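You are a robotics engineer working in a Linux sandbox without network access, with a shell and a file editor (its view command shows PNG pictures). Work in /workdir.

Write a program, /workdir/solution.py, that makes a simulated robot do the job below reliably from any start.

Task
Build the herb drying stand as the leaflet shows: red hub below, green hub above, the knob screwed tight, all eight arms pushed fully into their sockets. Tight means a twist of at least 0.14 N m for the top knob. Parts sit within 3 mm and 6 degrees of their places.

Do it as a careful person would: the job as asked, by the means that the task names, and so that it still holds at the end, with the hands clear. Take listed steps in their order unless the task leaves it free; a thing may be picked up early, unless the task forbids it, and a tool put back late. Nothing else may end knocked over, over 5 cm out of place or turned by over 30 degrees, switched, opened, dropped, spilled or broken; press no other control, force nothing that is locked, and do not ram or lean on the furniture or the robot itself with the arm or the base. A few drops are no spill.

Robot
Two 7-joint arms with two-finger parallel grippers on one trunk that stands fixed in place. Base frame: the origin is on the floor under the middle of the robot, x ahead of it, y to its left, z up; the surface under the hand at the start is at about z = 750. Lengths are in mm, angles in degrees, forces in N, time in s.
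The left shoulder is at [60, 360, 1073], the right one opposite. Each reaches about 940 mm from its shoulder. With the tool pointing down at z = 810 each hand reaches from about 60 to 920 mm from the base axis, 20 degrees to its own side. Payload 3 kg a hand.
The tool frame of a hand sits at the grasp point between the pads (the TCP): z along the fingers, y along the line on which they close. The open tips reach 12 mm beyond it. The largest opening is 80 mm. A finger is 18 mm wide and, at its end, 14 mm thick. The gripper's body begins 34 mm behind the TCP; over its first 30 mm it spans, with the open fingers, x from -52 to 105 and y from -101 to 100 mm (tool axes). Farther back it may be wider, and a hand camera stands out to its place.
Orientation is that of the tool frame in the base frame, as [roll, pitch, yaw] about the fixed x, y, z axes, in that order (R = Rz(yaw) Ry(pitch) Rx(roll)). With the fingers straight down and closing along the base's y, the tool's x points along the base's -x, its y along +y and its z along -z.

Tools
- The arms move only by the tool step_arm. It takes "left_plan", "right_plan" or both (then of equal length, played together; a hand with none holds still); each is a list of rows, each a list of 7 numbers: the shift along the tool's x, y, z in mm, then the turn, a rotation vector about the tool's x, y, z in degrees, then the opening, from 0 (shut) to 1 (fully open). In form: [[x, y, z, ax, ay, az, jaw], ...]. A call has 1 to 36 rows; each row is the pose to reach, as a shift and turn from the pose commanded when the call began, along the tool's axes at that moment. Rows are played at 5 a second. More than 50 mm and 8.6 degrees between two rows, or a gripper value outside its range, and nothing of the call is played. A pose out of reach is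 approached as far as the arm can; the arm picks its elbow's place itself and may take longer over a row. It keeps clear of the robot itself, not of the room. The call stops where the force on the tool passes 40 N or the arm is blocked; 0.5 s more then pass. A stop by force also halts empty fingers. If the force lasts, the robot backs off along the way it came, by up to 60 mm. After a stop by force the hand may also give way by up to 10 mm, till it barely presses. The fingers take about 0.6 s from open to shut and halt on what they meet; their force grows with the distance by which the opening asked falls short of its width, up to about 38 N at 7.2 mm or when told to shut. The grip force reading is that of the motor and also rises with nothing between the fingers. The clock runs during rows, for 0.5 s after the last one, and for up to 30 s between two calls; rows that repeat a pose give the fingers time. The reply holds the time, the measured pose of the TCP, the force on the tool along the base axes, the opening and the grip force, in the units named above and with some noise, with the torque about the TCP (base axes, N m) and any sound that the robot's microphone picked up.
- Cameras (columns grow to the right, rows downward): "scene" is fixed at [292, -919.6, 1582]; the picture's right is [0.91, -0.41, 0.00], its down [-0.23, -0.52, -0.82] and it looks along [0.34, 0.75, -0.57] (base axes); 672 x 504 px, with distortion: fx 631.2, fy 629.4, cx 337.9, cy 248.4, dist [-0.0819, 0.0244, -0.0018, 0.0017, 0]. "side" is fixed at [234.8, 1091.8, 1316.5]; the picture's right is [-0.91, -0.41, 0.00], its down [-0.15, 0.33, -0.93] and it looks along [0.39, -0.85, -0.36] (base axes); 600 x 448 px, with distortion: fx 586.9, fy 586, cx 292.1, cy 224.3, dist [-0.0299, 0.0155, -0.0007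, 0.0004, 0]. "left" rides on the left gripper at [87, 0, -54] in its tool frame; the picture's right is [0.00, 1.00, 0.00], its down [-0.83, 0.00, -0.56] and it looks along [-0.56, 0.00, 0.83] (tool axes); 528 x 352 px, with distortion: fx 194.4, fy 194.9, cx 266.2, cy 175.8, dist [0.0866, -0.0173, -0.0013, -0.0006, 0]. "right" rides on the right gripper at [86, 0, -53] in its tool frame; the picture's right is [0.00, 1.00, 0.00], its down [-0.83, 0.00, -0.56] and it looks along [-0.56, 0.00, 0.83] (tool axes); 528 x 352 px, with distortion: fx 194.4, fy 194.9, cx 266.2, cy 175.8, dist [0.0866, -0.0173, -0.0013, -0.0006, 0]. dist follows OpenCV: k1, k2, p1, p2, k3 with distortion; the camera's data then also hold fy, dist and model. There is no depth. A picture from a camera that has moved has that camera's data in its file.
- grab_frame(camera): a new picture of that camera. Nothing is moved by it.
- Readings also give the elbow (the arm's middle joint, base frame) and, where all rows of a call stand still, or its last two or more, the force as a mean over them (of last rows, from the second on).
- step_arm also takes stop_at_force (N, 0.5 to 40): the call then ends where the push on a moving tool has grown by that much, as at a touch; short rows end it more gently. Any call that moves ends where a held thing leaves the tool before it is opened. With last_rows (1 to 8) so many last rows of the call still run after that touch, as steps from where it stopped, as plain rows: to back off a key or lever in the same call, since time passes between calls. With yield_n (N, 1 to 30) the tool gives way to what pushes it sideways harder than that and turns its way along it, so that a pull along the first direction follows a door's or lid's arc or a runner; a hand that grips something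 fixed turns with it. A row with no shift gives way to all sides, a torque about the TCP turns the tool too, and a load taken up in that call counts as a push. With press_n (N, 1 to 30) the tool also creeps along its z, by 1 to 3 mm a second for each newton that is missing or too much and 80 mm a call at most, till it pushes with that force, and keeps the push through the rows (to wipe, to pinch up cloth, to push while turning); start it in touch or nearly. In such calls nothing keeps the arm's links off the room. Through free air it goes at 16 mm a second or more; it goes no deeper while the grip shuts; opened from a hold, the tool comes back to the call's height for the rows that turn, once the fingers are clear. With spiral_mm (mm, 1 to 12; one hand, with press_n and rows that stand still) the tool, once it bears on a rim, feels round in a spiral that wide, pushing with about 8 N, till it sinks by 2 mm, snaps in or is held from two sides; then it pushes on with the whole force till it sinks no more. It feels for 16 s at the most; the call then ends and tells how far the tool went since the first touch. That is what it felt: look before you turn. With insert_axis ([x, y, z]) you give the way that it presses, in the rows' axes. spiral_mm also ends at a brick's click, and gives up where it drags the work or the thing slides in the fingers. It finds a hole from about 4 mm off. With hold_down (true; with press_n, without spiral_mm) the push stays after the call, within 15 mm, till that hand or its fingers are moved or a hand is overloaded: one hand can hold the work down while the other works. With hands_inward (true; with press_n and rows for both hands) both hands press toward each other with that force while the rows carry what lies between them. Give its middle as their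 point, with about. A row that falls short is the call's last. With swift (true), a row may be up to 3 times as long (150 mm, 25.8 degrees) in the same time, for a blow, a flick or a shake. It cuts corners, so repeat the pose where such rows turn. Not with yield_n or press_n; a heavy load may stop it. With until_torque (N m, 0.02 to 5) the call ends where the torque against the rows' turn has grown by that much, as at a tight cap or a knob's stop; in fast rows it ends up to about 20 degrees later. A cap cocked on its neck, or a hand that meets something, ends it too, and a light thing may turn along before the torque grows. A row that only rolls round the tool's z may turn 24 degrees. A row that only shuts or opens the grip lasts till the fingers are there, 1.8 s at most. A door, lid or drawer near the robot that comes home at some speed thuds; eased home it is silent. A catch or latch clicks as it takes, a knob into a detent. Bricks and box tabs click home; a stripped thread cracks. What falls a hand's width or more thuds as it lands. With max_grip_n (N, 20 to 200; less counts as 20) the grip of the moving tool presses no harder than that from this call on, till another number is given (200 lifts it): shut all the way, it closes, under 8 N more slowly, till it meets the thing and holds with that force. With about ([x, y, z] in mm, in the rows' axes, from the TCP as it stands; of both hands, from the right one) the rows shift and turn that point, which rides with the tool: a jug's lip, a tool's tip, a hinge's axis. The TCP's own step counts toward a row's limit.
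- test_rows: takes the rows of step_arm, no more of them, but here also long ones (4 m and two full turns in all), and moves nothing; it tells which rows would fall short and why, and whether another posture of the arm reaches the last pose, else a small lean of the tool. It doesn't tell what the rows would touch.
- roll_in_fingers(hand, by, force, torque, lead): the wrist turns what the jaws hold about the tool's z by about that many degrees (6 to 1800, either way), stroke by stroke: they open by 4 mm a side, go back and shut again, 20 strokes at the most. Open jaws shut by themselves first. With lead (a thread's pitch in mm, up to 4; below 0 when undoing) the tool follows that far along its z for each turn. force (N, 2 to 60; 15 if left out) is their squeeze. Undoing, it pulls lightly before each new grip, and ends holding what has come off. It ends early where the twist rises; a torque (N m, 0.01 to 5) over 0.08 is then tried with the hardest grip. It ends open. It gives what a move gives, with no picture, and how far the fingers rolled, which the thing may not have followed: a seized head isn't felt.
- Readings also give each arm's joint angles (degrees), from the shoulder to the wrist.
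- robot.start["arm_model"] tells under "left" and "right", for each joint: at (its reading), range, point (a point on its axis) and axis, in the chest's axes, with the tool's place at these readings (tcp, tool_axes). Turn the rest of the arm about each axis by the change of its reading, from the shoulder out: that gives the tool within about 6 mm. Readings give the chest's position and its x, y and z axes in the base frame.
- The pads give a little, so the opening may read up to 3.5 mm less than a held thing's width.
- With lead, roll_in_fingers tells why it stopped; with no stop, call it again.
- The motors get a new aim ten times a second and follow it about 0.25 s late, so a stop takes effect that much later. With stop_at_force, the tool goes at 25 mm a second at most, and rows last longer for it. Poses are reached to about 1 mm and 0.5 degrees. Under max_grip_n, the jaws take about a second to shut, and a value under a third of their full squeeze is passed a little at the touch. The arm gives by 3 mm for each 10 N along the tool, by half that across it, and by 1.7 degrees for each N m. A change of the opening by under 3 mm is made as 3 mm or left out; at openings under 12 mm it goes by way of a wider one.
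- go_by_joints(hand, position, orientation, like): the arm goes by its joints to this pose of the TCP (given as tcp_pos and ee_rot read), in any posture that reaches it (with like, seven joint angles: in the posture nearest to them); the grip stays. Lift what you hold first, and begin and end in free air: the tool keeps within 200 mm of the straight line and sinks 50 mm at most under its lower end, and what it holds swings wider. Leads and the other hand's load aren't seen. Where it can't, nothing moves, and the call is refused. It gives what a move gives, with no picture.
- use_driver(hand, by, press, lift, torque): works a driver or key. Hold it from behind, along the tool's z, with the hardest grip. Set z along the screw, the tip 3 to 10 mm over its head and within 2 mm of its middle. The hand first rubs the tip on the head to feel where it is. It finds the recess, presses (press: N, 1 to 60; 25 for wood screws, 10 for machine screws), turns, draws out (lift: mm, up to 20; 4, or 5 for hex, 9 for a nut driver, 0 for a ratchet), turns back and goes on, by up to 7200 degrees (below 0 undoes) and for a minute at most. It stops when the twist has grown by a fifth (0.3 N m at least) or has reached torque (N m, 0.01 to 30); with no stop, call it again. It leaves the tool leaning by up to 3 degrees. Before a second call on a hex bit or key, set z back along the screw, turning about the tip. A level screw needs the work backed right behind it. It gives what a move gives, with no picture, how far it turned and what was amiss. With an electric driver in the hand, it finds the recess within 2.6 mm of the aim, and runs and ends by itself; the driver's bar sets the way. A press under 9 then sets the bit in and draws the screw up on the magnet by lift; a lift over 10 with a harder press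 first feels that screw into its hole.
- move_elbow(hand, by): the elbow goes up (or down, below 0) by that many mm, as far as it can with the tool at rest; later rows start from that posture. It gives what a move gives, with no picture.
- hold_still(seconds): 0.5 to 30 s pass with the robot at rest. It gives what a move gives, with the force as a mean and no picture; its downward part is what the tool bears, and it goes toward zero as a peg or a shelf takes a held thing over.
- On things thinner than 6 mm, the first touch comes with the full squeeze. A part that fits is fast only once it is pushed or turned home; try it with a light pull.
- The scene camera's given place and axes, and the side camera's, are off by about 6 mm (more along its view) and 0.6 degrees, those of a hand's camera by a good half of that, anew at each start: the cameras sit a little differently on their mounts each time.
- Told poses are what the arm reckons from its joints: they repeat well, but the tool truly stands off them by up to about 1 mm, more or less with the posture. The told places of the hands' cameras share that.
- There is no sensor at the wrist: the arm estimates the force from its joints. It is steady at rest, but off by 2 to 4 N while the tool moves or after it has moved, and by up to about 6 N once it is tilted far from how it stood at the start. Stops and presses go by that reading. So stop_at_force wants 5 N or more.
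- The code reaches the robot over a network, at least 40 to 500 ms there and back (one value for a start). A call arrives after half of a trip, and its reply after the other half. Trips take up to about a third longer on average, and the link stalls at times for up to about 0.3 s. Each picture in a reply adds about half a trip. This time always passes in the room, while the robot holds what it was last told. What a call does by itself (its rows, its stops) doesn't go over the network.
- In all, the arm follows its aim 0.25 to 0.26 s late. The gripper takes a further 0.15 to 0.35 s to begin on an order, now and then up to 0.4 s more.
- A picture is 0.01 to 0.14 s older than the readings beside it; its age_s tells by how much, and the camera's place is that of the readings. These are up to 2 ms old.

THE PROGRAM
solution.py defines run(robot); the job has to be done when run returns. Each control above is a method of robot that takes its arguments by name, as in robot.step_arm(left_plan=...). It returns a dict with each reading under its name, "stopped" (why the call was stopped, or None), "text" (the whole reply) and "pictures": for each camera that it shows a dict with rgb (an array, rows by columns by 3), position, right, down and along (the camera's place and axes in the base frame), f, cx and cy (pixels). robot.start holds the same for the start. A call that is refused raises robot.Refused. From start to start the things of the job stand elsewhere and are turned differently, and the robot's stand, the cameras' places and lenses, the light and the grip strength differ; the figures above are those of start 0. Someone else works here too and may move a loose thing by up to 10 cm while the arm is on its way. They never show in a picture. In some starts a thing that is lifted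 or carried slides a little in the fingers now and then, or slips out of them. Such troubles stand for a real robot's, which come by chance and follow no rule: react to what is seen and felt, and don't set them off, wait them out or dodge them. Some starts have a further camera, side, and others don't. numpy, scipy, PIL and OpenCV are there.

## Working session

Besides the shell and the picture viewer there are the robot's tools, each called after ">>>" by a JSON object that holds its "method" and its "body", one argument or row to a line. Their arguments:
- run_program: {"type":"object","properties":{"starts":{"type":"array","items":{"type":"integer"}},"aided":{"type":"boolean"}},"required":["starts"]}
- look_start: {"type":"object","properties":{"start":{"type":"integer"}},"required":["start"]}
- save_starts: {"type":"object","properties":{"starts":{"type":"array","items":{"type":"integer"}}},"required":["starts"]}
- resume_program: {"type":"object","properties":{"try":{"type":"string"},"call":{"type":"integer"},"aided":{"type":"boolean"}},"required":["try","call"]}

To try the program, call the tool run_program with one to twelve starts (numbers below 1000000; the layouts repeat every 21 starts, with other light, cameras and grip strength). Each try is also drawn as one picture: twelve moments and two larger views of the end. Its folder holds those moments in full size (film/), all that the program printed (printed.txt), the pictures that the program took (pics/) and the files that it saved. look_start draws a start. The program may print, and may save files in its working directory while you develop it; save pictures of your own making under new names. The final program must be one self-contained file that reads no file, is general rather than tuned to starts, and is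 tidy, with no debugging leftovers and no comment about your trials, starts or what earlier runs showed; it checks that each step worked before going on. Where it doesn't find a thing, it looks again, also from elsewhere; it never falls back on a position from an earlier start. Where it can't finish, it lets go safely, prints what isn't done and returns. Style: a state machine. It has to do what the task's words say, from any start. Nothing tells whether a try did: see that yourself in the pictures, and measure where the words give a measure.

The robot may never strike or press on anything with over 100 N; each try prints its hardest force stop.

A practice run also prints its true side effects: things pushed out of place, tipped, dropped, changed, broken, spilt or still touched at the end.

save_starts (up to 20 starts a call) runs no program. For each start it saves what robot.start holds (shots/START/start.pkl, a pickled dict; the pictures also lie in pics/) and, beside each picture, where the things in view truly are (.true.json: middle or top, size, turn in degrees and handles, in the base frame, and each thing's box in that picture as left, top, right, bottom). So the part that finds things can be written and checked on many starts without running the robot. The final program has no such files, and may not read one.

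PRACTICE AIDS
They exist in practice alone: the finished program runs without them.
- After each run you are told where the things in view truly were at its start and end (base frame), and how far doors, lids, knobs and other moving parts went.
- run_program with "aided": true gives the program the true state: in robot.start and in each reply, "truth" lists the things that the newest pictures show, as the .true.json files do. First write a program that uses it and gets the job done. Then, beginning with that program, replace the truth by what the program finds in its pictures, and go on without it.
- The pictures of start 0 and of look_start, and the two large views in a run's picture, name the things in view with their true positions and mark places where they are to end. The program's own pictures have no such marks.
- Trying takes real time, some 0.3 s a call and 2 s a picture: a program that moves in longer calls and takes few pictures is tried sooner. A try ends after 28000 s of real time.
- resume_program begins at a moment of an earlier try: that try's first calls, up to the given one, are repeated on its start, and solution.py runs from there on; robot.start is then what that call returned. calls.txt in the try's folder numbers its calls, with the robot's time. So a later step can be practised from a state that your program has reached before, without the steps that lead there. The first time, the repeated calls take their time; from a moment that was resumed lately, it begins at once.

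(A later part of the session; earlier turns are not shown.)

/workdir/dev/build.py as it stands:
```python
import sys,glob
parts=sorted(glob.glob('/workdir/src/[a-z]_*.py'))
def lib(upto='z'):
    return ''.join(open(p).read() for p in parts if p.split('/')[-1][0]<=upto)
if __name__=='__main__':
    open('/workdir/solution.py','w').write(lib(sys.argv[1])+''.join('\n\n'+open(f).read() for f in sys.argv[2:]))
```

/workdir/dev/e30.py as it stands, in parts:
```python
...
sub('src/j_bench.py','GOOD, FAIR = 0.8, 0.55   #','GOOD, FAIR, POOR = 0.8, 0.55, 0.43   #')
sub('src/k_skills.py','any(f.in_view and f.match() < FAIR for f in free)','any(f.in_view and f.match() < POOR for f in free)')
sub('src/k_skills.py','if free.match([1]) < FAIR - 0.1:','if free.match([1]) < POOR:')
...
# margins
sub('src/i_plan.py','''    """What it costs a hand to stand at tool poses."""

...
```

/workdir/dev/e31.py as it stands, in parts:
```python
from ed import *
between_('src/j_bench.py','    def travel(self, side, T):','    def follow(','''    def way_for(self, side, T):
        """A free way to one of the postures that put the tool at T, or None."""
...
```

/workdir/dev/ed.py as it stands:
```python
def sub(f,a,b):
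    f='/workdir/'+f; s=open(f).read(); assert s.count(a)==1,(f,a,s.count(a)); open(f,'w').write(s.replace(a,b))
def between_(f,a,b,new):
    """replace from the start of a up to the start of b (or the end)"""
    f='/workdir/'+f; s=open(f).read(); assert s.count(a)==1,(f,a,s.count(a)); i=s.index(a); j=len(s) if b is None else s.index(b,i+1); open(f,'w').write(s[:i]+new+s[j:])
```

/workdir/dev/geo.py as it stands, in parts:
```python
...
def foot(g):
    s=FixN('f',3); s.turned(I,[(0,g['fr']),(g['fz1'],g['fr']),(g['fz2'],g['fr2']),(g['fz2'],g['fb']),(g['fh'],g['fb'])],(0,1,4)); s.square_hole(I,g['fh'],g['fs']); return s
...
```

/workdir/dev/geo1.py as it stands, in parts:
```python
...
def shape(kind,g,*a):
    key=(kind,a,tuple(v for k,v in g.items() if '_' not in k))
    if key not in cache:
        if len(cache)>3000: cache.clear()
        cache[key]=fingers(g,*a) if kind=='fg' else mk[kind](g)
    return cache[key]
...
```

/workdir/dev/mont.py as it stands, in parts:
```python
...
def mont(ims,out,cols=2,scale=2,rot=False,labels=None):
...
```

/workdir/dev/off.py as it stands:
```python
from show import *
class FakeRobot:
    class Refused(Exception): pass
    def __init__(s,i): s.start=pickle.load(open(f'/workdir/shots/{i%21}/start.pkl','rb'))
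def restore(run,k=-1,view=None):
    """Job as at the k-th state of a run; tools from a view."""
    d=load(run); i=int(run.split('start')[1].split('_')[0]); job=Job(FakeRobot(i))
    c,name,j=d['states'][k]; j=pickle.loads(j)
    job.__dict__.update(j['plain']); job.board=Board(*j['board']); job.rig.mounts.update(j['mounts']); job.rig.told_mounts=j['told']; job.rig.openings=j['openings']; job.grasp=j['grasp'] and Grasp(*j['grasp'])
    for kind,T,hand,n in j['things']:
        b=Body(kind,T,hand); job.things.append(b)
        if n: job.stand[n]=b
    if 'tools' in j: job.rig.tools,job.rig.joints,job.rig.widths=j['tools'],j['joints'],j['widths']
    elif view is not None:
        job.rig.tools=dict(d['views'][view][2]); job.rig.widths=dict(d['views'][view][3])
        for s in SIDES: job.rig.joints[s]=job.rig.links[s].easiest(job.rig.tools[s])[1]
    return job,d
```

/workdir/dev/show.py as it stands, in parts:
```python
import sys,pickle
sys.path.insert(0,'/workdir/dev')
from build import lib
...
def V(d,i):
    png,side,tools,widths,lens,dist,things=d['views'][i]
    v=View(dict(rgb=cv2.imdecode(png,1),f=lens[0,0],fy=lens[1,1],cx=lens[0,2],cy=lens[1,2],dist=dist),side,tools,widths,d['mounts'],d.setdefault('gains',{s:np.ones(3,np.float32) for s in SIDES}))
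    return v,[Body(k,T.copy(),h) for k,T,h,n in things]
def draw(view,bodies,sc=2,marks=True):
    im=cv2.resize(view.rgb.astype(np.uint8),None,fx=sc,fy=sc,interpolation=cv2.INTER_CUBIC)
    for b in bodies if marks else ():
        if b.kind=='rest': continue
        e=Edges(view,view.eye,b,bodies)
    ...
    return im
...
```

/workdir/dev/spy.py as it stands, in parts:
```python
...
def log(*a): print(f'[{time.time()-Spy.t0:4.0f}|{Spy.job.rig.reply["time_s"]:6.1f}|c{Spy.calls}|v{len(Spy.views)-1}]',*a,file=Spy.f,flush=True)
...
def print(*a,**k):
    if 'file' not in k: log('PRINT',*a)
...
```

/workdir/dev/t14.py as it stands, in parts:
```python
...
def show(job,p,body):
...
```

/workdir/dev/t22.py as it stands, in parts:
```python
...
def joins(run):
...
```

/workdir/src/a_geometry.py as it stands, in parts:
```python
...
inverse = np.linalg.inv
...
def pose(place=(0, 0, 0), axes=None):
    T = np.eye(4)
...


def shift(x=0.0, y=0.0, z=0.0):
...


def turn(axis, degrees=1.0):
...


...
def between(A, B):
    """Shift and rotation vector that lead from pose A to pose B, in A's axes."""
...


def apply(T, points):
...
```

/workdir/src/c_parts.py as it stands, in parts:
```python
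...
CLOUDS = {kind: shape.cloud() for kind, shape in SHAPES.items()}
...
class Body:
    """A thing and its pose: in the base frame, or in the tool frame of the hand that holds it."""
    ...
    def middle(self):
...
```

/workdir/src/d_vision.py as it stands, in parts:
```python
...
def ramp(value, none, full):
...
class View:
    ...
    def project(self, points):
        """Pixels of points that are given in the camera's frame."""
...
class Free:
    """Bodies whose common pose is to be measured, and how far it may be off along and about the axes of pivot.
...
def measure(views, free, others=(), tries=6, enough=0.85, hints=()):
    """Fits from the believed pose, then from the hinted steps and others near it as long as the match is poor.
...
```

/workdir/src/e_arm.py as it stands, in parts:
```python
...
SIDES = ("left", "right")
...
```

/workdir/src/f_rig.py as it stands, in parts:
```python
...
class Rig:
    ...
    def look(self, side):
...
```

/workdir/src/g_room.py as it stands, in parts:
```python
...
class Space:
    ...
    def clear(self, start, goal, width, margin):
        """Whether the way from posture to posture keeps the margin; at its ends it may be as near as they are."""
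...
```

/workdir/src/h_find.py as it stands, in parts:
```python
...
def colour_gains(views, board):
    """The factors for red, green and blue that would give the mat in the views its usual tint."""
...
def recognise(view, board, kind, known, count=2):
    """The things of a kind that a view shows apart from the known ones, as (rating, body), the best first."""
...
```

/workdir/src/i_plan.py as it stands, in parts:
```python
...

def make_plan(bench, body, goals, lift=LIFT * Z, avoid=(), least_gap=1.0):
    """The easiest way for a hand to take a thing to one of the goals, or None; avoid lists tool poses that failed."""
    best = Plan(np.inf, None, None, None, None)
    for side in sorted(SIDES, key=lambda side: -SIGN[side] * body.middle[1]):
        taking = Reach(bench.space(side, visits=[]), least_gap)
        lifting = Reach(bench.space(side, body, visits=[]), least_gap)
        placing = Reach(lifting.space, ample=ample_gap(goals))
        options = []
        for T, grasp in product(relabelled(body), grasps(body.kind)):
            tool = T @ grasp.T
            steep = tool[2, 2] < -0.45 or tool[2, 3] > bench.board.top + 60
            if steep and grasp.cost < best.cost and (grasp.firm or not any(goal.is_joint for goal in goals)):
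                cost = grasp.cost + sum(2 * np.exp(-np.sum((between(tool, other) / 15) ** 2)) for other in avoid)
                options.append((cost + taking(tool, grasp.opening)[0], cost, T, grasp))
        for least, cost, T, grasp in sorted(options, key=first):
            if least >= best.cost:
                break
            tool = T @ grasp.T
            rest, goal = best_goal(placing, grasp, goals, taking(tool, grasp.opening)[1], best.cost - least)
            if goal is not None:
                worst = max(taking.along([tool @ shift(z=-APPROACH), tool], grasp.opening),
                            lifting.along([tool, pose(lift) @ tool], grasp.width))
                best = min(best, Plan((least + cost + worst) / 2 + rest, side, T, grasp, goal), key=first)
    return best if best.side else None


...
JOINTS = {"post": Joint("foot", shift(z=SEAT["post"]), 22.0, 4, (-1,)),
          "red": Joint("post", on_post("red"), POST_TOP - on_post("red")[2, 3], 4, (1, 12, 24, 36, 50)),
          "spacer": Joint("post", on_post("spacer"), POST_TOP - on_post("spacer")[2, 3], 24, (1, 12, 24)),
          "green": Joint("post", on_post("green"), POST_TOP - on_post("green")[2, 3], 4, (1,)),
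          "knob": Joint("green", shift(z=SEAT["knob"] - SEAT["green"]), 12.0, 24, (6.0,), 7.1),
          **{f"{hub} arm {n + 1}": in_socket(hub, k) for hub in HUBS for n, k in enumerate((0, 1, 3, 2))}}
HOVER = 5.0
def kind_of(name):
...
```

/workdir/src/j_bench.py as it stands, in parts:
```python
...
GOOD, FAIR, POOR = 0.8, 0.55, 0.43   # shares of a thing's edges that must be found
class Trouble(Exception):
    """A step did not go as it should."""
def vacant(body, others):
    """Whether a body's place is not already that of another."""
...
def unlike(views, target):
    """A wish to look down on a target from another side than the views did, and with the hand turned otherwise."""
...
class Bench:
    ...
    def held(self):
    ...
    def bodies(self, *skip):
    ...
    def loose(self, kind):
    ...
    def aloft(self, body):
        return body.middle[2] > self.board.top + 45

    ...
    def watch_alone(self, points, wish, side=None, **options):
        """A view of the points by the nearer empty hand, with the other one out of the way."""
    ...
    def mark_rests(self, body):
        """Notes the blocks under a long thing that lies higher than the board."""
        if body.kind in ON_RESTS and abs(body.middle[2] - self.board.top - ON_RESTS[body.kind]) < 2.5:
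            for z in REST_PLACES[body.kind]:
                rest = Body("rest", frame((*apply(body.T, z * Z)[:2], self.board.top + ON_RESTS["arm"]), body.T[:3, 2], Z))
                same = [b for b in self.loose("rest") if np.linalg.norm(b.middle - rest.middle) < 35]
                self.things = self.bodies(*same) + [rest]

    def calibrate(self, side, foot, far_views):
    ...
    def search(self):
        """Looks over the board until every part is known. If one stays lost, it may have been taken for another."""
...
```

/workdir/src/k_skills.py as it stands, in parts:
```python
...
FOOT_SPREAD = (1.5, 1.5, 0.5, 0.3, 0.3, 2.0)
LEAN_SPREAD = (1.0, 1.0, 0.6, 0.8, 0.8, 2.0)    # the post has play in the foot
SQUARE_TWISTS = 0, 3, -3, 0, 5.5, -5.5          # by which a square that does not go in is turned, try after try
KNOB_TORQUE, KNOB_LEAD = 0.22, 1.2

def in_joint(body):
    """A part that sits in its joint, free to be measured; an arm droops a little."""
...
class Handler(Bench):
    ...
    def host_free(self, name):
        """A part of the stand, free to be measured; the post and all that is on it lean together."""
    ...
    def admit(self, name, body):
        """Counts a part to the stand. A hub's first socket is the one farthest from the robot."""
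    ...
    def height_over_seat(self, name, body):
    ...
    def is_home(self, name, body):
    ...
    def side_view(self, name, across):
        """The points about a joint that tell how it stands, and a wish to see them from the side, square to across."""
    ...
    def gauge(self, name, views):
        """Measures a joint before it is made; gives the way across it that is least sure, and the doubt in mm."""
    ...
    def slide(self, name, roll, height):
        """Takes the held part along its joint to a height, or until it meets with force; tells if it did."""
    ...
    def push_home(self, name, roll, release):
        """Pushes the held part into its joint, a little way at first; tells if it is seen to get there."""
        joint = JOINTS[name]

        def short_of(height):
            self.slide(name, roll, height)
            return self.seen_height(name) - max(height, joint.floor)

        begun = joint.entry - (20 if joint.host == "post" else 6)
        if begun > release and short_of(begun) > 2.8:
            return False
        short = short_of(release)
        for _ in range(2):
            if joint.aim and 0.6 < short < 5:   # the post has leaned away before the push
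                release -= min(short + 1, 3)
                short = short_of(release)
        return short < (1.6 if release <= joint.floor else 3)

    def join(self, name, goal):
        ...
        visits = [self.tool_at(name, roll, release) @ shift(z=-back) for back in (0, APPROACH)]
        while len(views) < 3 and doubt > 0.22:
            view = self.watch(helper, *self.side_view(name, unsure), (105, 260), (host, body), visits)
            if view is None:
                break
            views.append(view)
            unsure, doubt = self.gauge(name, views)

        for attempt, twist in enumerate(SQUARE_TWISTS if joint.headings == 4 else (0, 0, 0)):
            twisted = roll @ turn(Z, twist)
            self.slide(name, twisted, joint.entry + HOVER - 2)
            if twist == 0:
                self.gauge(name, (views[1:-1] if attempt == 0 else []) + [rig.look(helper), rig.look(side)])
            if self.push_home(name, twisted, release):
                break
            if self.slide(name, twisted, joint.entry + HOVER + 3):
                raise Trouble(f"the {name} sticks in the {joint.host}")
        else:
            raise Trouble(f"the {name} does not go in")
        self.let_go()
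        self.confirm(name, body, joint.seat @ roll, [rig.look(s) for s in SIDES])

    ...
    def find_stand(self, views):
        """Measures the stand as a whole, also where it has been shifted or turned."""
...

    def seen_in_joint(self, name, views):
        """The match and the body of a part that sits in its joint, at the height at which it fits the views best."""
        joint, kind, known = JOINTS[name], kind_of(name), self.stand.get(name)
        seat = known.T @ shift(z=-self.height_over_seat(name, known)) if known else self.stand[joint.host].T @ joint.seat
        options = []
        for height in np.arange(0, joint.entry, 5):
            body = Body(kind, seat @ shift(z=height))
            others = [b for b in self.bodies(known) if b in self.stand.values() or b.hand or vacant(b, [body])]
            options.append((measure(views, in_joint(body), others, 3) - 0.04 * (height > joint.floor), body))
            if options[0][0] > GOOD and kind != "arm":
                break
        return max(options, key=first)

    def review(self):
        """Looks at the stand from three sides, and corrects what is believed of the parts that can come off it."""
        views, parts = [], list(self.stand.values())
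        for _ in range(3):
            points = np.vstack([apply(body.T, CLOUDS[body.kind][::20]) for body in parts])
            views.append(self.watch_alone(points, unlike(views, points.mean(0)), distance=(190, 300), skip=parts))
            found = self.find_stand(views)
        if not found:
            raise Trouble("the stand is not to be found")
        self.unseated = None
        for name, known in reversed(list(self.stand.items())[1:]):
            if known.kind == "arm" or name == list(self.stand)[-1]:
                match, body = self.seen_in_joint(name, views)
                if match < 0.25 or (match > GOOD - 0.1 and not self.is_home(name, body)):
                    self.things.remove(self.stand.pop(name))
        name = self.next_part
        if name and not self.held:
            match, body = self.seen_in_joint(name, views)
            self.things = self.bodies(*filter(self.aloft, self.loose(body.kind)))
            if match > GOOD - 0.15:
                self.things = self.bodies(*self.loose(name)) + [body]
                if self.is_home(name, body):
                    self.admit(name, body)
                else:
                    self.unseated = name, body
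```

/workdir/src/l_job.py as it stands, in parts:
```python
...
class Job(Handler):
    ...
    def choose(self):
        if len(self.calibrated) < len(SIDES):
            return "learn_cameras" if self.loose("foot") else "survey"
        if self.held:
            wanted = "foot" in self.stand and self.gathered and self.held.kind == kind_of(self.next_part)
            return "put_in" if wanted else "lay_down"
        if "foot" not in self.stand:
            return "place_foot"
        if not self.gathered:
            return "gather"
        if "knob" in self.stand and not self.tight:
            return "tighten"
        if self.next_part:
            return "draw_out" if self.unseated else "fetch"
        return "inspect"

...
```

```bash
cd /workdir && cat > /tmp/e1.py <<'E'
import sys; sys.path.insert(0,'/workdir/dev')
from ed import *
sub('src/j_bench.py','''                same = [b for b in self.loose("rest") if np.linalg.norm(b.middle - rest.middle) < 35]
                self.things = self.bodies(*same) + [rest]
''','''                apart = {b: np.linalg.norm(b.middle - rest.middle) for b in self.loose("rest")}
                self.things = self.bodies(*(b for b in apart if apart[b] < 12))
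                if not 12 <= min(apart.values(), default=np.inf) < 42:   # else the thing has shifted on its rests
                    self.things.append(rest)
''')
sub('src/i_plan.py','''grasp.cost + sum(2 * np.exp(-np.sum((between(tool, other) / 15) ** 2)) for other in avoid)''','''grasp.cost + sum(kinship(tool, other) for other in avoid)''')
sub('src/i_plan.py','''def make_plan(''','''def kinship(A, B):
    """How alike two tool poses are, by their places above all: from 0 to 4."""
    step = between(A, B)
    return 2 * np.exp(-np.sum((step[:3] / 10) ** 2)) * (1 + np.exp(-np.sum((step[3:] / 20) ** 2)))


def make_plan(''')
sub('src/k_skills.py','''SQUARE_TWISTS = 0, 3, -3, 0, 5.5, -5.5          # by which a square that does not go in is turned, try after try
''','''# By how many degrees a part that does not go in is turned, and by how many mm it is taken aside, try after try.
SQUARE_TRIES = (0, 0), (3, 0), (-3, 0), (0, 0), (5.5, 0), (-5.5, 0), (0, 0.7), (0, -0.7)
ROUND_TRIES = (0, 0), (0, 0.9), (0, -0.9), (0, 0)
''')
sub('src/k_skills.py','''        if begun > release and short_of(begun) > 2.8:
            return False
''','''        short = short_of(begun) if begun > release else 0
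        if short > 4.5 or (short > 2.5 and short_of(begun - 4) > short + 2):
            return False
''')
sub('src/k_skills.py','''        return short < (1.6 if release <= joint.floor else 3)
''','''        return short < 3
''')
sub('src/k_skills.py','''        for attempt, twist in enumerate(SQUARE_TWISTS if joint.headings == 4 else (0, 0, 0)):
            twisted = roll @ turn(Z, twist)
            self.slide(name, twisted, joint.entry + HOVER - 2)
            if twist == 0:
                self.gauge(name, (views[1:-1] if attempt == 0 else []) + [rig.look(helper), rig.look(side)])
            if self.push_home(name, twisted, release):
                break
            if self.slide(name, twisted, joint.entry + HOVER + 3):
''','''        unsure = unsure @ (host.T @ joint.seat)[:3, :3]
        for attempt, (twist, aside) in enumerate(SQUARE_TRIES if joint.headings == 4 else ROUND_TRIES):
            varied = pose(aside * unsure) @ roll @ turn(Z, twist)
            self.slide(name, varied, joint.entry + HOVER - 2)
            if twist == 0:
                self.gauge(name, (views[1:-1] if attempt == 0 else []) + [rig.look(helper), rig.look(side)])
            if self.push_home(name, varied, release):
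                break
            if self.slide(name, varied, joint.entry + HOVER + 3):
''')
E
python3 /tmp/e1.py; cat dev/t22.py | head -40; cat dev/t27.py; grep -n "in joint" runs/032_start*/log.txt | awk '{print $(NF-1), $NF}' | sort -n | awk '{a[NR]=$0} END{for(i=1;i<=NR;i+=4) printf "%s; ",a[i]}'
```

```text
from off import *
import re,sys
import show
G=show.__dict__
def joins(run):
    out=[];k=-1
    for l in open(f'/workdir/runs/{run}/log.txt'):
        if '] == ' in l:
            k+=1; cur=None
            m=re.search(r'== put_in (.*)',l)
            if m: cur=dict(k=k,name=m.group(1).strip(),fits=[],heights=[]); out.append(cur)
        m=re.search(r'  fit (\[[\d, ]*\])',l)
        if m and cur is not None: last=eval(m.group(1))
        if 'gauge doubt' in l and cur is not None and not cur['heights']: cur['fits'].append(last)
        m=re.search(r'  height (\S+) told (\S+)',l)
        if m and cur is not None: cur['heights'].append((last,m.group(1),m.group(2)))
    return out
variants={'old':(0.35,0.35),'new':(0.75,0.3)}
if __name__=='__main__':
  for run in sys.argv[2:]:
    for J in joins(run):
        if not re.search(sys.argv[1],J['name']) or not J['fits']: continue
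        res=[]
        for tag,(a,b) in variants.items():
            G['VIEW_SPREAD'][:3]=a; G['OWN_SPREAD'][:3]=b
            job,d=restore(run,J['k']); order=['foot']+list(JOINTS); job.stand=dict(sorted(job.stand.items(),key=lambda kv:order.index(kv[0])))
            name=J['name']; joint=JOINTS[name]
            for ids in J['fits']:
                views=[V(d,i)[0] for i in ids]; job.rig.tools=views[-1].tools
                host,part,var=job.see_joint(name,views)
            S=inverse(job.stand[joint.host].T@joint.seat)@job.held.placed(job.rig.tools)
            roll=wrap(heading(S[:3,0]),90) if joint.headings==4 else 0
            res.append(f'{tag}: xy{S[:2,3]} z{S[2,3]:.1f} roll{roll:5.1f} tilt{angle(S[:3,2],Z):.1f} h{[round(float(host.match([i])),2) for i in range(len(views))]} p{[round(float(part.match([i])),2) for i in range(len(views))]}')
        print(run[9:],f'{name:12}',' | '.join(res),len(J['heights']),flush=True)
from off import *
import glob,os
FY=[50,-50,-50,-100,-50,-150,0,50,50,-50,-50,-150,-50,0,0,-100,-100,0,-50,50,0]
for n in sorted(int(p.split('/')[-2]) for p in glob.glob('/workdir/shots/*/start.pkl')):
    if n<int(sys.argv[1]): continue
    r=FakeRobot(0); r.start=pickle.load(open(f'/workdir/shots/{n}/start.pkl','rb')); job=Job(r)
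    job.see_board(); g1={s:job.rig.gains[s].copy() for s in SIDES}; b1=job.board; job.see_board(); b=job.board
    print(n,*g1.values(),'|',*job.rig.gains.values(),(b1.T[:2,3]-(740,FY[n%21])).round(),b1.half.round(),(b.T[:2,3]-(740,FY[n%21])).round(),b.half.round(),flush=True)
0.04 0.3; 0.08 -1.0; 0.12 0.0; 0.18 0.0; 0.68 0.6; 0.7 0.5; 0.75 -0.1; 0.77 0.4; 0.8 -0.6; 0.82 5.0; 0.84 -0.6; 0.85 -0.4; 0.86 -0.0; 0.86 -0.9; 0.87 -0.7; 0.87 0.2; 0.89 -0.5; 0.89 1.0; 0.9 -1.5; 0.91 0.1; 0.92 -0.9; 0.92 0.1; 0.93 -0.5; 0.93 0.3; 0.94 -0.8; 0.94 0.0; 0.95 -0.6; 0.95 0.1; 0.96 -0.9; 0.97 -0.5; 0.98 -0.5; 0.99 -1.1; 
```

```bash
cd /workdir && cat > /tmp/e2.py <<'E'
import sys; sys.path.insert(0,'/workdir/dev')
from ed import *
between_('src/k_skills.py','    def seen_in_joint(',None,'''    def seen_in_joint(self, name, views):
        """The match and the body of a part that sits in its joint, at the height at which it fits the views best."""
        joint, known = JOINTS[name], self.stand.get(name)
        best = 0.0, known or Body(kind_of(name), self.stand[joint.host].T @ joint.seat)
        for tries in (3, 1):   # first for the part's line, then for its place on that line
            seat, options = best[1].T @ shift(z=-self.height_over_seat(name, best[1])), []
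            for height in np.arange(0, joint.entry, 5):
                body = Body(kind_of(name), seat @ shift(z=height))
                others = [b for b in self.bodies(known) if b in self.stand.values() or b.hand or vacant(b, [body])]
                options.append((measure(views, in_joint(body), others, tries) - 0.04 * (height > joint.floor), body))
                if options[0][0] > GOOD and body.kind != "arm":
                    return options[0]
            best = max(options, key=first)
        return best

    def examine(self, name, views):
        """The match and the body of what sits in a joint; a near view decides where that is not as it is believed."""
        match, body = self.seen_in_joint(name, views)
        if (match > GOOD - 0.1 and self.is_home(name, body)) if name in self.stand else match < POOR:
            return match, body
        host = JOINTS[name].host
        points, wish = self.side_view(name, 0 * Z)
        points = np.vstack([points, apply(body.T, CLOUDS[body.kind][::20])])
        view = self.watch_alone(points, wish, distance=(120, 220), skip=[self.stand[host], self.stand.get(name)])
        measure([view], self.host_free(host), self.things)
        return self.seen_in_joint(name, [view])

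    def review(self):
        """Looks at the stand from three sides, and corrects what is believed of the parts that can come off it."""
        views, parts = [], list(self.stand.values())
        for _ in range(3):
            points = np.vstack([apply(body.T, CLOUDS[body.kind][::20]) for body in parts])
            views.append(self.watch_alone(points, unlike(views, points.mean(0)), distance=(190, 300), skip=parts))
            found = self.find_stand(views)
        if not found:
            raise Trouble("the stand is not to be found")
        self.unseated = None
        for name, known in reversed(list(self.stand.items())[1:]):
            if known.kind == "arm" or name == list(self.stand)[-1]:
                match, body = self.examine(name, views)
                if match < 0.25 or (match > GOOD - 0.1 and not self.is_home(name, body)):
                    self.things.remove(self.stand.pop(name))
        name = self.next_part
        if name and (kind_of(name) == "arm" or not self.held):
            self.things = self.bodies(*filter(self.aloft, self.loose(kind_of(name))))
            match, body = self.examine(name, views)
            if match > GOOD - 0.15:
                self.things = self.bodies(*self.loose(name)) + [body]
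                if self.is_home(name, body):
                    self.admit(name, body)
                else:
                    self.unseated = name, body
''')
sub('src/j_bench.py','''        return body.middle[2] > self.board.top + 45''','''        return body.hand is None and body.middle[2] > self.board.top + 45''')
sub('src/l_job.py','''            wanted = "foot" in self.stand and self.gathered and self.held.kind == kind_of(self.next_part)
''','''            wanted = self.gathered and self.next_part and self.held.kind == kind_of(self.next_part) and not self.unseated
''')
E
python3 /tmp/e2.py; grep -n "gathered\|stand.clear" src/*.py
cat > dev/t28.py <<'E'
from off import *
import re
def reviews(run):
    k=-1; out=[]
    for l in open(f'/workdir/runs/{run}/log.txt'):
        if '] == ' in l: k+=1; st=l.split('== ')[1].split()[0]; done=False
        m=re.search(r'measure foot \[(\d+), (\d+), (\d+)\]',l)
        if m and st in('inspect','recover') and not done: out.append((k,st,[int(x) for x in m.groups()])); done=True
    return out
if __name__=='__main__':
  for run in sys.argv[1:]:
    for k,st,ids in reviews(run):
        job,d=restore(run,k); order=['foot']+list(JOINTS); job.stand=dict(sorted(job.stand.items(),key=lambda kv:order.index(kv[0])))
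        views=[V(d,i)[0] for i in ids]; job.rig.tools=views[-1].tools
        for n in (1,2,3): job.find_stand(views[:n])
        res=[]
        for name in job.stand:
            if 'arm' in name:
                m,b=job.seen_in_joint(name,views); res.append(f'{m:.2f}/{job.height_over_seat(name,b):.1f}')
        print(run,st,*res,flush=True)
E
cd dev; (OMP_NUM_THREADS=1 python3 t28.py 032_start37 032_start30 032_start15 032_start41 032_start23 > /tmp/o1 2>&1 &) ; OMP_NUM_THREADS=1 python3 t28.py 032_start24 032_start28 032_start35 032_start38 032_start39 032_start42 >/tmp/o2 2>&1; sleep 20; cat /tmp/o1 /tmp/o2
```

```text
src/l_job.py:16:        self.gathered = False
src/l_job.py:34:            wanted = self.gathered and self.next_part and self.held.kind == kind_of(self.next_part) and not self.unseated
src/l_job.py:38:        if not self.gathered:
src/l_job.py:92:        self.gathered = True
src/l_job.py:171:                self.stand.clear()
032_start37 recover 0.87/-0.0 0.75/-0.1 0.94/-1.2
032_start37 recover 0.80/-0.8 0.94/-1.3
032_start37 inspect 0.79/-0.9 0.84/-1.0 0.98/-1.4 0.65/-1.0 0.96/-0.9 0.93/-1.2 0.83/-0.4 0.92/-0.4
032_start30 recover 0.85/0.6 0.95/0.3 0.82/0.0 0.93/0.2
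032_start30 inspect 0.68/0.6 0.85/-0.5 0.99/-0.0 0.94/0.7 0.73/-0.8 0.85/-0.1 0.76/0.4 0.91/-0.1
032_start15 recover
032_start15 recover 0.75/0.4 0.96/0.1 0.91/0.0 0.90/-0.6
032_start15 inspect 0.91/0.0 0.81/-0.6 0.92/0.3 0.93/-0.5 0.84/-0.6 0.91/-0.4 0.90/-1.2 0.92/-1.2
032_start41 recover
032_start41 recover
032_start41 inspect 0.89/-0.7 0.75/-0.3 0.98/-1.1 0.96/-0.1 0.93/0.4 0.89/-0.3 0.91/-1.0 0.96/-0.8
032_start23 inspect 0.86/-0.5 0.83/-0.5 0.95/-0.2 0.96/-0.5 0.84/-1.2 0.92/-0.9 0.91/-0.4 0.95/-1.0
032_start24 inspect 0.83/-0.2 0.86/-0.6 0.96/-1.1 0.92/-0.8 0.93/-0.9 0.94/-0.6 0.95/-0.9 0.95/-1.3
032_start28 recover 0.87/-0.8 0.86/-0.9 0.77/-0.9 0.97/-0.7 0.88/-0.3
032_start28 inspect 0.94/-1.2 0.87/-0.3 0.69/-0.7 0.93/-0.5 0.84/-0.1 0.93/-1.1 0.87/-0.8 0.93/-0.8
032_start35 recover
032_start35 recover
032_start35 recover
032_start35 recover
032_start35 inspect 0.79/0.3 0.95/-0.9 0.90/-0.0 0.93/-0.8 0.82/0.0 0.94/-0.9 0.97/-1.0 0.98/-0.7
032_start38 inspect 0.70/-0.4 0.95/-0.0 0.80/-0.6 0.95/-0.4 0.65/0.1 0.93/-0.3 0.87/0.0 0.90/-1.5
032_start39 inspect 0.79/-1.0 0.95/0.2 0.98/-1.0 0.99/-1.3 0.87/-0.1 0.89/-0.5 0.94/0.0 0.92/-0.6
032_start42 inspect 0.92/0.2 0.97/-0.5 0.70/-0.8 0.97/-1.4 0.85/-0.0 0.85/0.0 0.87/-1.2 0.94/-0.9
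```

```bash
cd /workdir && python3 - <<'E'
import sys; sys.path.insert(0,'/workdir/dev')
from ed import *
sub('src/l_job.py','''                self.stand.clear()
''','''                self.stand, self.gathered = {}, False
''')
E
awk '/== put_in post/{f=1} f{print; n++} n>70{exit}' runs/032_start41/log.txt | cut -c1-220
```

```text
[ 518| 196.8|c62|v18] == put_in post
[ 528| 205.7|c67|v19]   measure post [19] 0.92 [113] [ 0.03 -0.02 -0.28  0.2  -0.17 -0.07]
[ 529| 205.7|c67|v19]   fit [19] foot [0.0] [0] [0. 0. 0. 0. 0. 0.] post [0.92] [113] [ 0.   -0.   -0.01  0.01 -0.01 -0.  ]
[ 529| 205.7|c67|v19]   gauge doubt 1.63
[ 532| 208.1|c69|v20]   fit [20] foot [0.0] [0] [0. 0. 0. 0. 0. 0.] post [0.93] [114] [ 0.11 -0.   -0.07 -0.23  0.02  0.02]
[ 532| 208.1|c69|v20]   gauge doubt 1.616
[ 547| 208.1|c69|v20]   vantage right n6 far234 rise40 head174 lean36 15.2s
[ 568| 218.3|c73|v21]   measure foot [20, 21] 0.49 [  0 117] [ 1.53  1.42 -0.31  0.07 -0.12  0.53]
[ 569| 218.3|c73|v21]   fit [20, 21] foot [0.0, 0.42] [  0 116] [ 1.55  1.71 -0.18 -0.02 -0.01  0.34] post [0.94, 0.93] [114 113] [ 0.04  0.06  0.22  0.02  0.16 -0.03]
[ 569| 218.3|c73|v21] PRINT put_in: the foot and the post are not clearly seen together
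[ 569| 218.3|c73|v21] == recover post
[ 578| 228.8|c75|v21]   vantage right n6 far191 rise60 head116 lean35 2.4s
[ 581| 232.0|c77|v22]   measure foot [22] 0.93 [216] [-2.28 -1.15  0.36 -0.7  -0.14 -1.24]
[ 581| 232.0|c77|v22]   measure foot [22] 0.93 [216] [-0.16 -0.02  0.28 -0.48 -0.33 -0.24]
[ 584| 232.0|c77|v22]   vantage right n5 far190 rise56 head-105 lean12 2.9s
[ 588| 236.8|c79|v23]   measure foot [22, 23] 0.85 [216 218] [-0.14 -0.61  0.07  0.09  0.31 -0.47]
[ 589| 236.8|c79|v23]   measure foot [22, 23] 0.86 [216 218] [-0.03 -0.03  0.11 -0.04 -0.03 -0.1 ]
[ 591| 236.8|c79|v23]   vantage right n6 far191 rise44 head-174 lean11 2.7s
[ 596| 241.4|c81|v24]   measure foot [22, 23, 24] 0.82 [216 218 202] [ 0.12  0.29 -0.17  0.49 -0.19  0.18]
[ 597| 241.4|c81|v24]   measure foot [22, 23, 24] 0.82 [216 218 202] [ 0.07  0.05 -0.16  0.41 -0.39  0.06]
[ 597| 241.4|c81|v24] == put_in post
[ 608| 252.3|c86|v25]   measure post [25] 0.94 [113] [-0.38 -0.04 -0.19  0.45 -0.32 -0.08]
[ 608| 252.3|c86|v25]   fit [25] foot [0.0] [0] [0. 0. 0. 0. 0. 0.] post [0.94] [113] [-0.02 -0.01 -0.    0.02  0.   -0.  ]
[ 608| 252.3|c86|v25]   gauge doubt 1.632
[ 611| 254.5|c88|v26]   fit [26] foot [0.0] [0] [0. 0. 0. 0. 0. 0.] post [0.93] [112] [ 0.11 -0.   -0.06 -0.04 -0.   -0.01]
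[ 611| 254.5|c88|v26]   gauge doubt 1.618
[ 623| 254.5|c88|v26]   vantage right n6 far231 rise33 head167 lean28 12.1s
[ 637| 262.6|c91|v27]   measure foot [26, 27] 0.46 [  0 135] [ 2.41  0.98 -0.03  0.12 -0.13  0.84]
[ 638| 262.6|c91|v27]   fit [26, 27] foot [0.0, 0.39] [  0 138] [ 2.72  1.5  -0.09  0.03  0.03  0.76] post [0.94, 0.94] [113 104] [ 0.03 -0.04  0.31  0.28  0.19 -0.02]
[ 638| 262.6|c91|v27] PRINT put_in: the foot and the post are not clearly seen together
[ 638| 262.6|c91|v27] == recover post
[ 652| 272.7|c94|v27]   vantage right n6 far191 rise68 head-48 lean11 6.7s
[ 655| 276.8|c96|v28]   measure foot [28] 0.92 [205] [-1.95 -1.62  0.28 -0.08  0.52 -0.58]
[ 655| 276.8|c96|v28]   measure foot [28] 0.92 [205] [-0.12 -0.08  0.24  0.46  0.29  0.02]
[ 662| 276.8|c96|v28]   vantage right n6 far192 rise56 head-150 lean4 7.0s
[ 667| 282.8|c98|v29]   measure foot [28, 29] 0.84 [206 218] [-0.16  0.21 -0.09  0.23 -0.24 -0.1 ]
[ 668| 282.8|c98|v29]   measure foot [28, 29] 0.84 [206 218] [ 0.    0.    0.01  0.53 -0.1  -0.06]
[ 672| 282.8|c98|v29]   vantage right n6 far193 rise56 head119 lean5 4.2s
[ 677| 287.9|c100|v30]   measure foot [28, 29, 30] 0.85 [207 218 220] [ 0.03 -0.09  0.11 -0.08 -0.05  0.06]
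[ 678| 287.9|c100|v30]   measure foot [28, 29, 30] 0.85 [207 218 220] [-0.01 -0.02  0.13  0.35 -0.13 -0.  ]
[ 678| 287.9|c100|v30] == put_in post
[ 687| 299.7|c105|v31]   measure post [31] 0.92 [113] [-0.37  0.02 -0.27 -0.29 -0.25 -0.  ]
[ 688| 299.7|c105|v31]   fit [31] foot [0.0] [0] [0. 0. 0. 0. 0. 0.] post [0.93] [113] [-0.01  0.01 -0.02 -0.02 -0.01  0.  ]
[ 688| 299.7|c105|v31]   gauge doubt 1.635
[ 691| 301.9|c107|v32]   fit [32] foot [0.0] [0] [0. 0. 0. 0. 0. 0.] post [0.94] [112] [ 0.06  0.   -0.04 -0.09 -0.02  0.01]
[ 691| 301.9|c107|v32]   gauge doubt 1.618
[ 707| 301.9|c107|v32]   vantage right n6 far212 rise36 head-162 lean18 16.4s
[ 728| 311.7|c110|v33]   measure foot [32, 33] 0.60 [  0 125] [ 0.33  1.12 -0.32  0.47 -0.31  0.68]
[ 729| 311.7|c110|v33]   fit [32, 33] foot [0.0, 0.57] [  0 125] [-0.49  1.53 -0.23  0.45 -0.36  0.7 ] post [0.94, 0.95] [114  72] [-0.01 -0.07  0.45  0.15  0.3  -0.01]
[ 729| 311.7|c110|v33]   gauge doubt 0.634
[ 749| 311.7|c110|v33]   vantage right n6 far210 rise34 head-95 lean38 20.8s
[ 777| 324.5|c113|v34]   measure foot [32, 33, 34] 0.67 [  0 125 110] [-0.1  -0.21 -0.39  0.4   0.2  -0.21]
[ 778| 324.5|c113|v34]   fit [32, 33, 34] foot [0.0, 0.58, 0.77] [  0 124 109] [ 0.17  0.35 -0.5   0.42  0.31 -0.24] post [0.94, 0.95, 1.0] [114  72 110] [ 0.12  0.22  0.05 -0.13  0.03 -0.01]
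[ 778| 324.5|c113|v34]   gauge doubt 0.206
[ 808| 331.5|c116|v36]   measure foot [33, 35, 36] 0.68 [125 105   0] [ 0.   -0.01 -0.37  0.11  0.08 -0.14]
[ 809| 331.5|c116|v36]   fit [33, 35, 36] foot [0.57, 0.79, 0.0] [125 104   0] [-0.21  0.06 -0.17  0.12  0.2  -0.3 ] post [0.95, 0.96, 0.93] [ 72 113 114] [-0.18 -0.06  0.02  0.17 -0.02  0.01]
[ 809| 331.5|c116|v36]   gauge doubt 0.204
[ 815| 339.1|c119|v38]   measure foot [37, 38] 0.78 [ 0 78] [-0.8   1.46 -0.18 -0.53  0.14 -0.  ]
[ 816| 339.1|c119|v38]   fit [37, 38] foot [0.0, 0.74] [ 0 77] [-0.16  1.74 -0.01 -0.44  0.09 -0.  ] post [0.95, 0.97] [114  96] [-0.15  0.13  0.01 -0.19 -0.15 -0.02]
[ 816| 339.1|c119|v38]   height 15.6 told 15.8 F [ 0.6  1.1 -2.7]
[ 823| 343.3|c122|v40]   measure foot [39, 40] 0.80 [ 0 75] [-1.12  1.47 -0.16 -0.57  0.07 -0.  ]
[ 824| 343.3|c122|v40]   fit [39, 40] foot [0.0, 0.77] [ 0 74] [-0.7   2.14 -0.16 -0.6  -0.06 -0.  ] post [0.95, 0.96] [114 100] [ 0.2   0.08  0.33  0.24  0.08 -0.07]
[ 824| 343.3|c122|v40]   height 1.3 told 1.0 F [0.1 0.  0.7]
[ 846| 348.0|c126|v42]   measure foot [41, 42] 0.38 [ 78 141] [-0.52  0.05  0.4  -0.82  0.08  0.11]
[ 847| 348.0|c126|v42]   measure post [41, 42] 0.90 [180 128] [-0.82 -0.27  0.81 -0.21  0.64  0.06]
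[ 847| 348.0|c126|v42] PRINT post: in place
[ 847| 348.0|c126|v42] == fetch red
[ 873| 359.8|c128|v42]   vantage right n6 far150 rise69 head-120 lean13 17.5s
[ 876| 365.7|c130|v43]   measure red [43] 0.99 [285] [-1.06  0.17  0.25 -0.06  0.42  0.14]
[ 877| 365.7|c130|v43]   located red [ 877.54 -160.4   772.25] [0.01 0.   1.  ]
[ 878| 365.7|c130|v43]   plan red [ 877.54 -160.4   772.25] right c6.3 w42.8 lean30 z16 tilt30/30 gc1.7
```

```bash
cd /workdir && OMP_NUM_THREADS=1 python3 - <<'E'
import sys; sys.path.insert(0,'dev')
from off import *
job,d=restore('032_start41',3)
far=[V(d,i)[0] for i in range(3)]
g={s:colour_gains([v for v in far if v.side==s] or far,job.board) for s in SIDES}; print(g,[v.side for v in far])
ims=[]
for i in (21,27,33,41,42):
    out=[]
    for gains in (False,True):
        for s in SIDES: d['gains'][s][:]=g[s] if gains else 1
        v,b=V(d,i); foot=[x for x in b if x.kind=='foot'][0]
        out.append(round(measure([v],Free([foot],FOOT_SPREAD,foot.T),b),2))
    print(i,v.side,out)
    c=v.project(apply(inverse(v.eye)@foot.T,np.array([[0,0,20.]])))[0]
    im=draw(v,b,3,True); x,y=(c*3).astype(int); x=np.clip(x,300,im.shape[1]-300); y=np.clip(y,300,im.shape[0]-300)
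    ims.append(im[y-300:y+300,x-300:x+300])
mont(ims,'/tmp/a.png',3,0.8,labels=(21,27,33,41,42))
E
```

```text
{'left': array([1.04, 1.  , 0.96]), 'right': array([1.08, 0.99, 0.92])} ['left', 'right', 'right']
21 right [np.float64(0.5), np.float64(0.71)]
27 right [np.float64(0.41), np.float64(0.56)]
33 right [np.float64(0.58), np.float64(0.67)]
41 left [np.float64(0.75), np.float64(0.75)]
42 right [np.float64(0.81), np.float64(0.81)]
```

View /tmp/a.png

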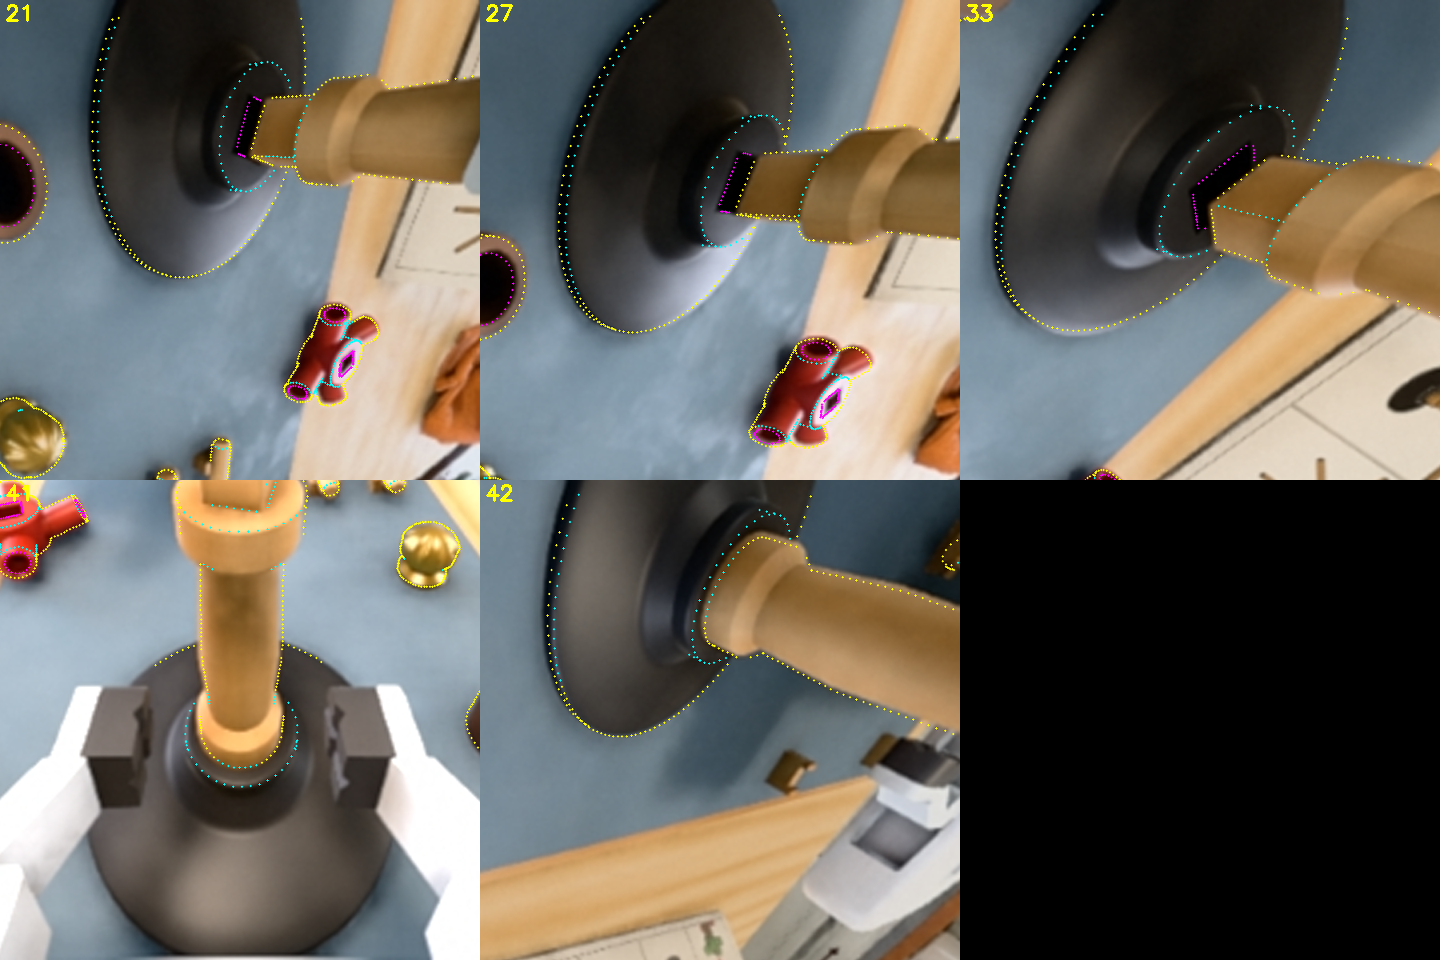

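```bash
cd /workdir && cat > dev/t29.py <<'E'
from off import *
from t22 import joins
import show
G=show.__dict__; base=G['likeness']
def variant(k):
    def f(rgb,colour):
        if colour!='iron' or k==0: return base(rgb,colour)
        top=np.maximum(rgb,0).max(-1)+6
        if k==1: return np.maximum(base(rgb,colour),0.6*ramp(top,70,40))
        if k==2: return np.maximum(base(rgb,colour),0.25*ramp(top,210,160))
        if k==3: return np.maximum(base(rgb,colour),0.5*ramp(top,130,50))
    return f
def with_gains(run):
    job,d=restore(run,3)
    far=[V(d,i)[0] for i in range(3)]+job.rig.first_views[:0]
    g={s:colour_gains([v for v in far if v.side==s] or far,job.board) for s in SIDES}
    for s in SIDES: d['gains'][s][:]=g[s]
    return d
if __name__=='__main__':
  for run in sys.argv[1:]:
    d=with_gains(run)
    J=[j for j in joins(run) if j['name']=='post'][0]
    for i in J['fits'][-1][:2]:
        out=[]
        for k in range(4):
            G['likeness']=variant(k)
            v,b=V(d,i); foot=[x for x in b if x.kind=='foot'][0]; f=Free([foot],FOOT_SPREAD,foot.T)
            m=measure([v],f,b,1); out.append(f'{m:.2f} {f.step[:2]}')
        G['likeness']=base
        print(run,i,int(f.tally[0,0]),*out,flush=True)
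E
cd dev; OMP_NUM_THREADS=1 python3 t29.py 032_start{15,23,24,28,30,35,37,38,39,41,42}
```

```text
032_start15 24 145 0.94 [ 0.75 -0.73] 0.95 [ 0.76 -0.73] 0.95 [ 0.76 -0.73] 0.94 [ 0.75 -0.73]
032_start15 26 138 0.89 [-0.09 -0.72] 0.92 [-0.08 -0.75] 0.92 [-0.08 -0.73] 0.92 [-0.08 -0.72]
032_start23 21 157 0.93 [ 0.29 -0.34] 0.95 [ 0.34 -0.32] 0.94 [ 0.31 -0.34] 0.95 [ 0.36 -0.31]
032_start23 23 183 0.95 [ 0.49 -0.5 ] 0.96 [ 0.51 -0.48] 0.96 [ 0.51 -0.49] 0.96 [ 0.53 -0.48]
032_start24 21 169 0.88 [-0.4  -0.37] 0.93 [-0.23 -0.31] 0.91 [-0.25 -0.32] 0.93 [-0.19 -0.29]
032_start24 23 167 0.96 [-0.29 -0.97] 0.99 [-0.29 -1.01] 0.99 [-0.28 -0.99] 0.99 [-0.28 -1.01]
032_start28 24 152 0.83 [0.85 0.59] 0.94 [1.03 0.04] 0.90 [0.84 0.53] 0.95 [0.97 0.13]
032_start28 26 186 0.93 [ 1.1  -0.25] 0.94 [ 1.11 -0.38] 0.94 [ 1.11 -0.31] 0.94 [ 1.11 -0.37]
032_start30 21 170 0.78 [0.76 0.15] 0.81 [0.78 0.15] 0.79 [0.67 0.05] 0.80 [0.75 0.13]
032_start30 23 117 0.88 [ 0.14 -0.2 ] 0.89 [ 0.14 -0.19] 0.89 [ 0.14 -0.18] 0.89 [ 0.14 -0.19]
032_start35 21 123 0.96 [0.95 0.33] 0.97 [0.91 0.32] 0.97 [0.95 0.33] 0.97 [0.9  0.32]
032_start35 23 156 0.90 [-0.37 -0.27] 0.97 [-0.41 -0.24] 0.96 [-0.39 -0.25] 0.97 [-0.4  -0.23]
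032_start37 21 173 0.88 [0.02 0.28] 0.90 [0.07 0.3 ] 0.90 [0.03 0.28] 0.90 [0.08 0.3 ]
032_start37 23 174 0.96 [ 0.42 -0.14] 0.99 [ 0.47 -0.14] 0.99 [ 0.46 -0.12] 0.99 [ 0.48 -0.13]
032_start38 21 122 0.83 [0.39 0.07] 0.85 [0.34 0.07] 0.84 [0.43 0.09] 0.84 [0.36 0.07]
032_start38 23 167 0.63 [ 0.09 -0.53] 0.92 [ 0.15 -0.71] 0.79 [ 0.13 -0.59] 0.92 [ 0.16 -0.69]
032_start39 24 169 0.90 [0.26 0.19] 0.92 [0.34 0.22] 0.91 [0.32 0.21] 0.92 [0.39 0.24]
032_start39 26 127 0.87 [-0.3  -0.38] 0.89 [-0.29 -0.38] 0.89 [-0.3  -0.39] 0.89 [-0.29 -0.39]
032_start41 20 0 0.00 [0. 0.] 0.00 [0. 0.] 0.00 [0. 0.] 0.00 [0. 0.]
032_start42 24 160 0.88 [1.14 0.54] 0.88 [1.13 0.53] 0.88 [1.14 0.54] 0.88 [1.13 0.54]
032_start42 26 173 0.96 [1.19 0.34] 0.96 [1.19 0.34] 0.96 [1.19 0.34] 0.96 [1.19 0.34]
```

```bash
cd /workdir/dev && cat > /tmp/t.py <<'E'
import sys; sys.path.insert(0,'/workdir/dev')
from t29 import *
d=with_gains('032_start41')
for i in (21,27,33,34):
    out=[]
    for k in (0,1,3):
        G['likeness']=variant(k)
        v,b=V(d,i); foot=[x for x in b if x.kind=='foot'][0]; f=Free([foot],FOOT_SPREAD,foot.T)
        m=measure([v],f,b,1); out.append(f'{m:.2f} {f.step[:2]}')
    print(i,*out)
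for run in (15,23,24,28,30,35,37,38,39,41,42):
    run=f'032_start{run}'; G['likeness']=base; d=with_gains(run); job,_=restore(run,3); out=[]
    for k in (0,1,3):
        G['likeness']=variant(k)
        r=sorted([(round(float(s),2),b.middle[:2].round().astype(int).tolist()) for i in range(3) for s,b in recognise(V(d,i)[0],job.board,'foot',[],2)],reverse=True)
        out.append(r)
    print(run,*out,sep='\n   ')
E
OMP_NUM_THREADS=1 python3 /tmp/t.py
```

```text
21 0.62 [ 0.57 -0.22] 0.91 [-1.28 -0.61] 0.93 [-1.24 -0.61]
27 0.43 [1.7  0.04] 0.80 [-1.24 -0.42] 0.80 [-1.23 -0.43]
33 0.67 [1.67 0.66] 0.87 [ 0.61 -0.32] 0.86 [ 0.66 -0.24]
34 0.74 [-0.94 -0.49] 0.93 [-0.89 -0.73] 0.94 [-0.89 -0.75]
032_start15
   [(1.53, [790, -100])]
   [(1.54, [790, -100])]
   [(1.52, [790, -100])]
032_start23
   [(1.56, [790, -51])]
   [(1.56, [790, -51])]
   [(1.54, [790, -51])]
032_start24
   [(1.52, [790, -101])]
   [(1.53, [790, -101])]
   [(1.5, [790, -101])]
032_start28
   [(1.65, [790, 49])]
   [(1.65, [790, 49])]
   [(1.61, [790, 49])]
032_start30
   [(1.56, [790, -51])]
   [(1.57, [790, -51])]
   [(1.55, [790, -51])]
032_start35
   [(1.6, [790, -1])]
   [(1.61, [790, -1])]
   [(1.55, [790, -1])]
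032_start37
   [(1.56, [790, -100])]
   [(1.56, [790, -100])]
   [(1.55, [790, -100])]
032_start38
   [(1.56, [790, 0]), (1.26, [789, 1])]
   [(1.56, [790, 0]), (1.26, [789, 1])]
   [(1.56, [790, 0]), (1.26, [789, 1])]
032_start39
   [(1.53, [791, -51])]
   [(1.53, [791, -51])]
   [(1.5, [791, -51])]
032_start41
   [(1.51, [790, -2])]
   [(1.51, [790, -2])]
   [(1.51, [790, -2])]
032_start42
   [(1.66, [790, 50])]
   [(1.66, [790, 50])]
   [(1.64, [790, 50])]
```

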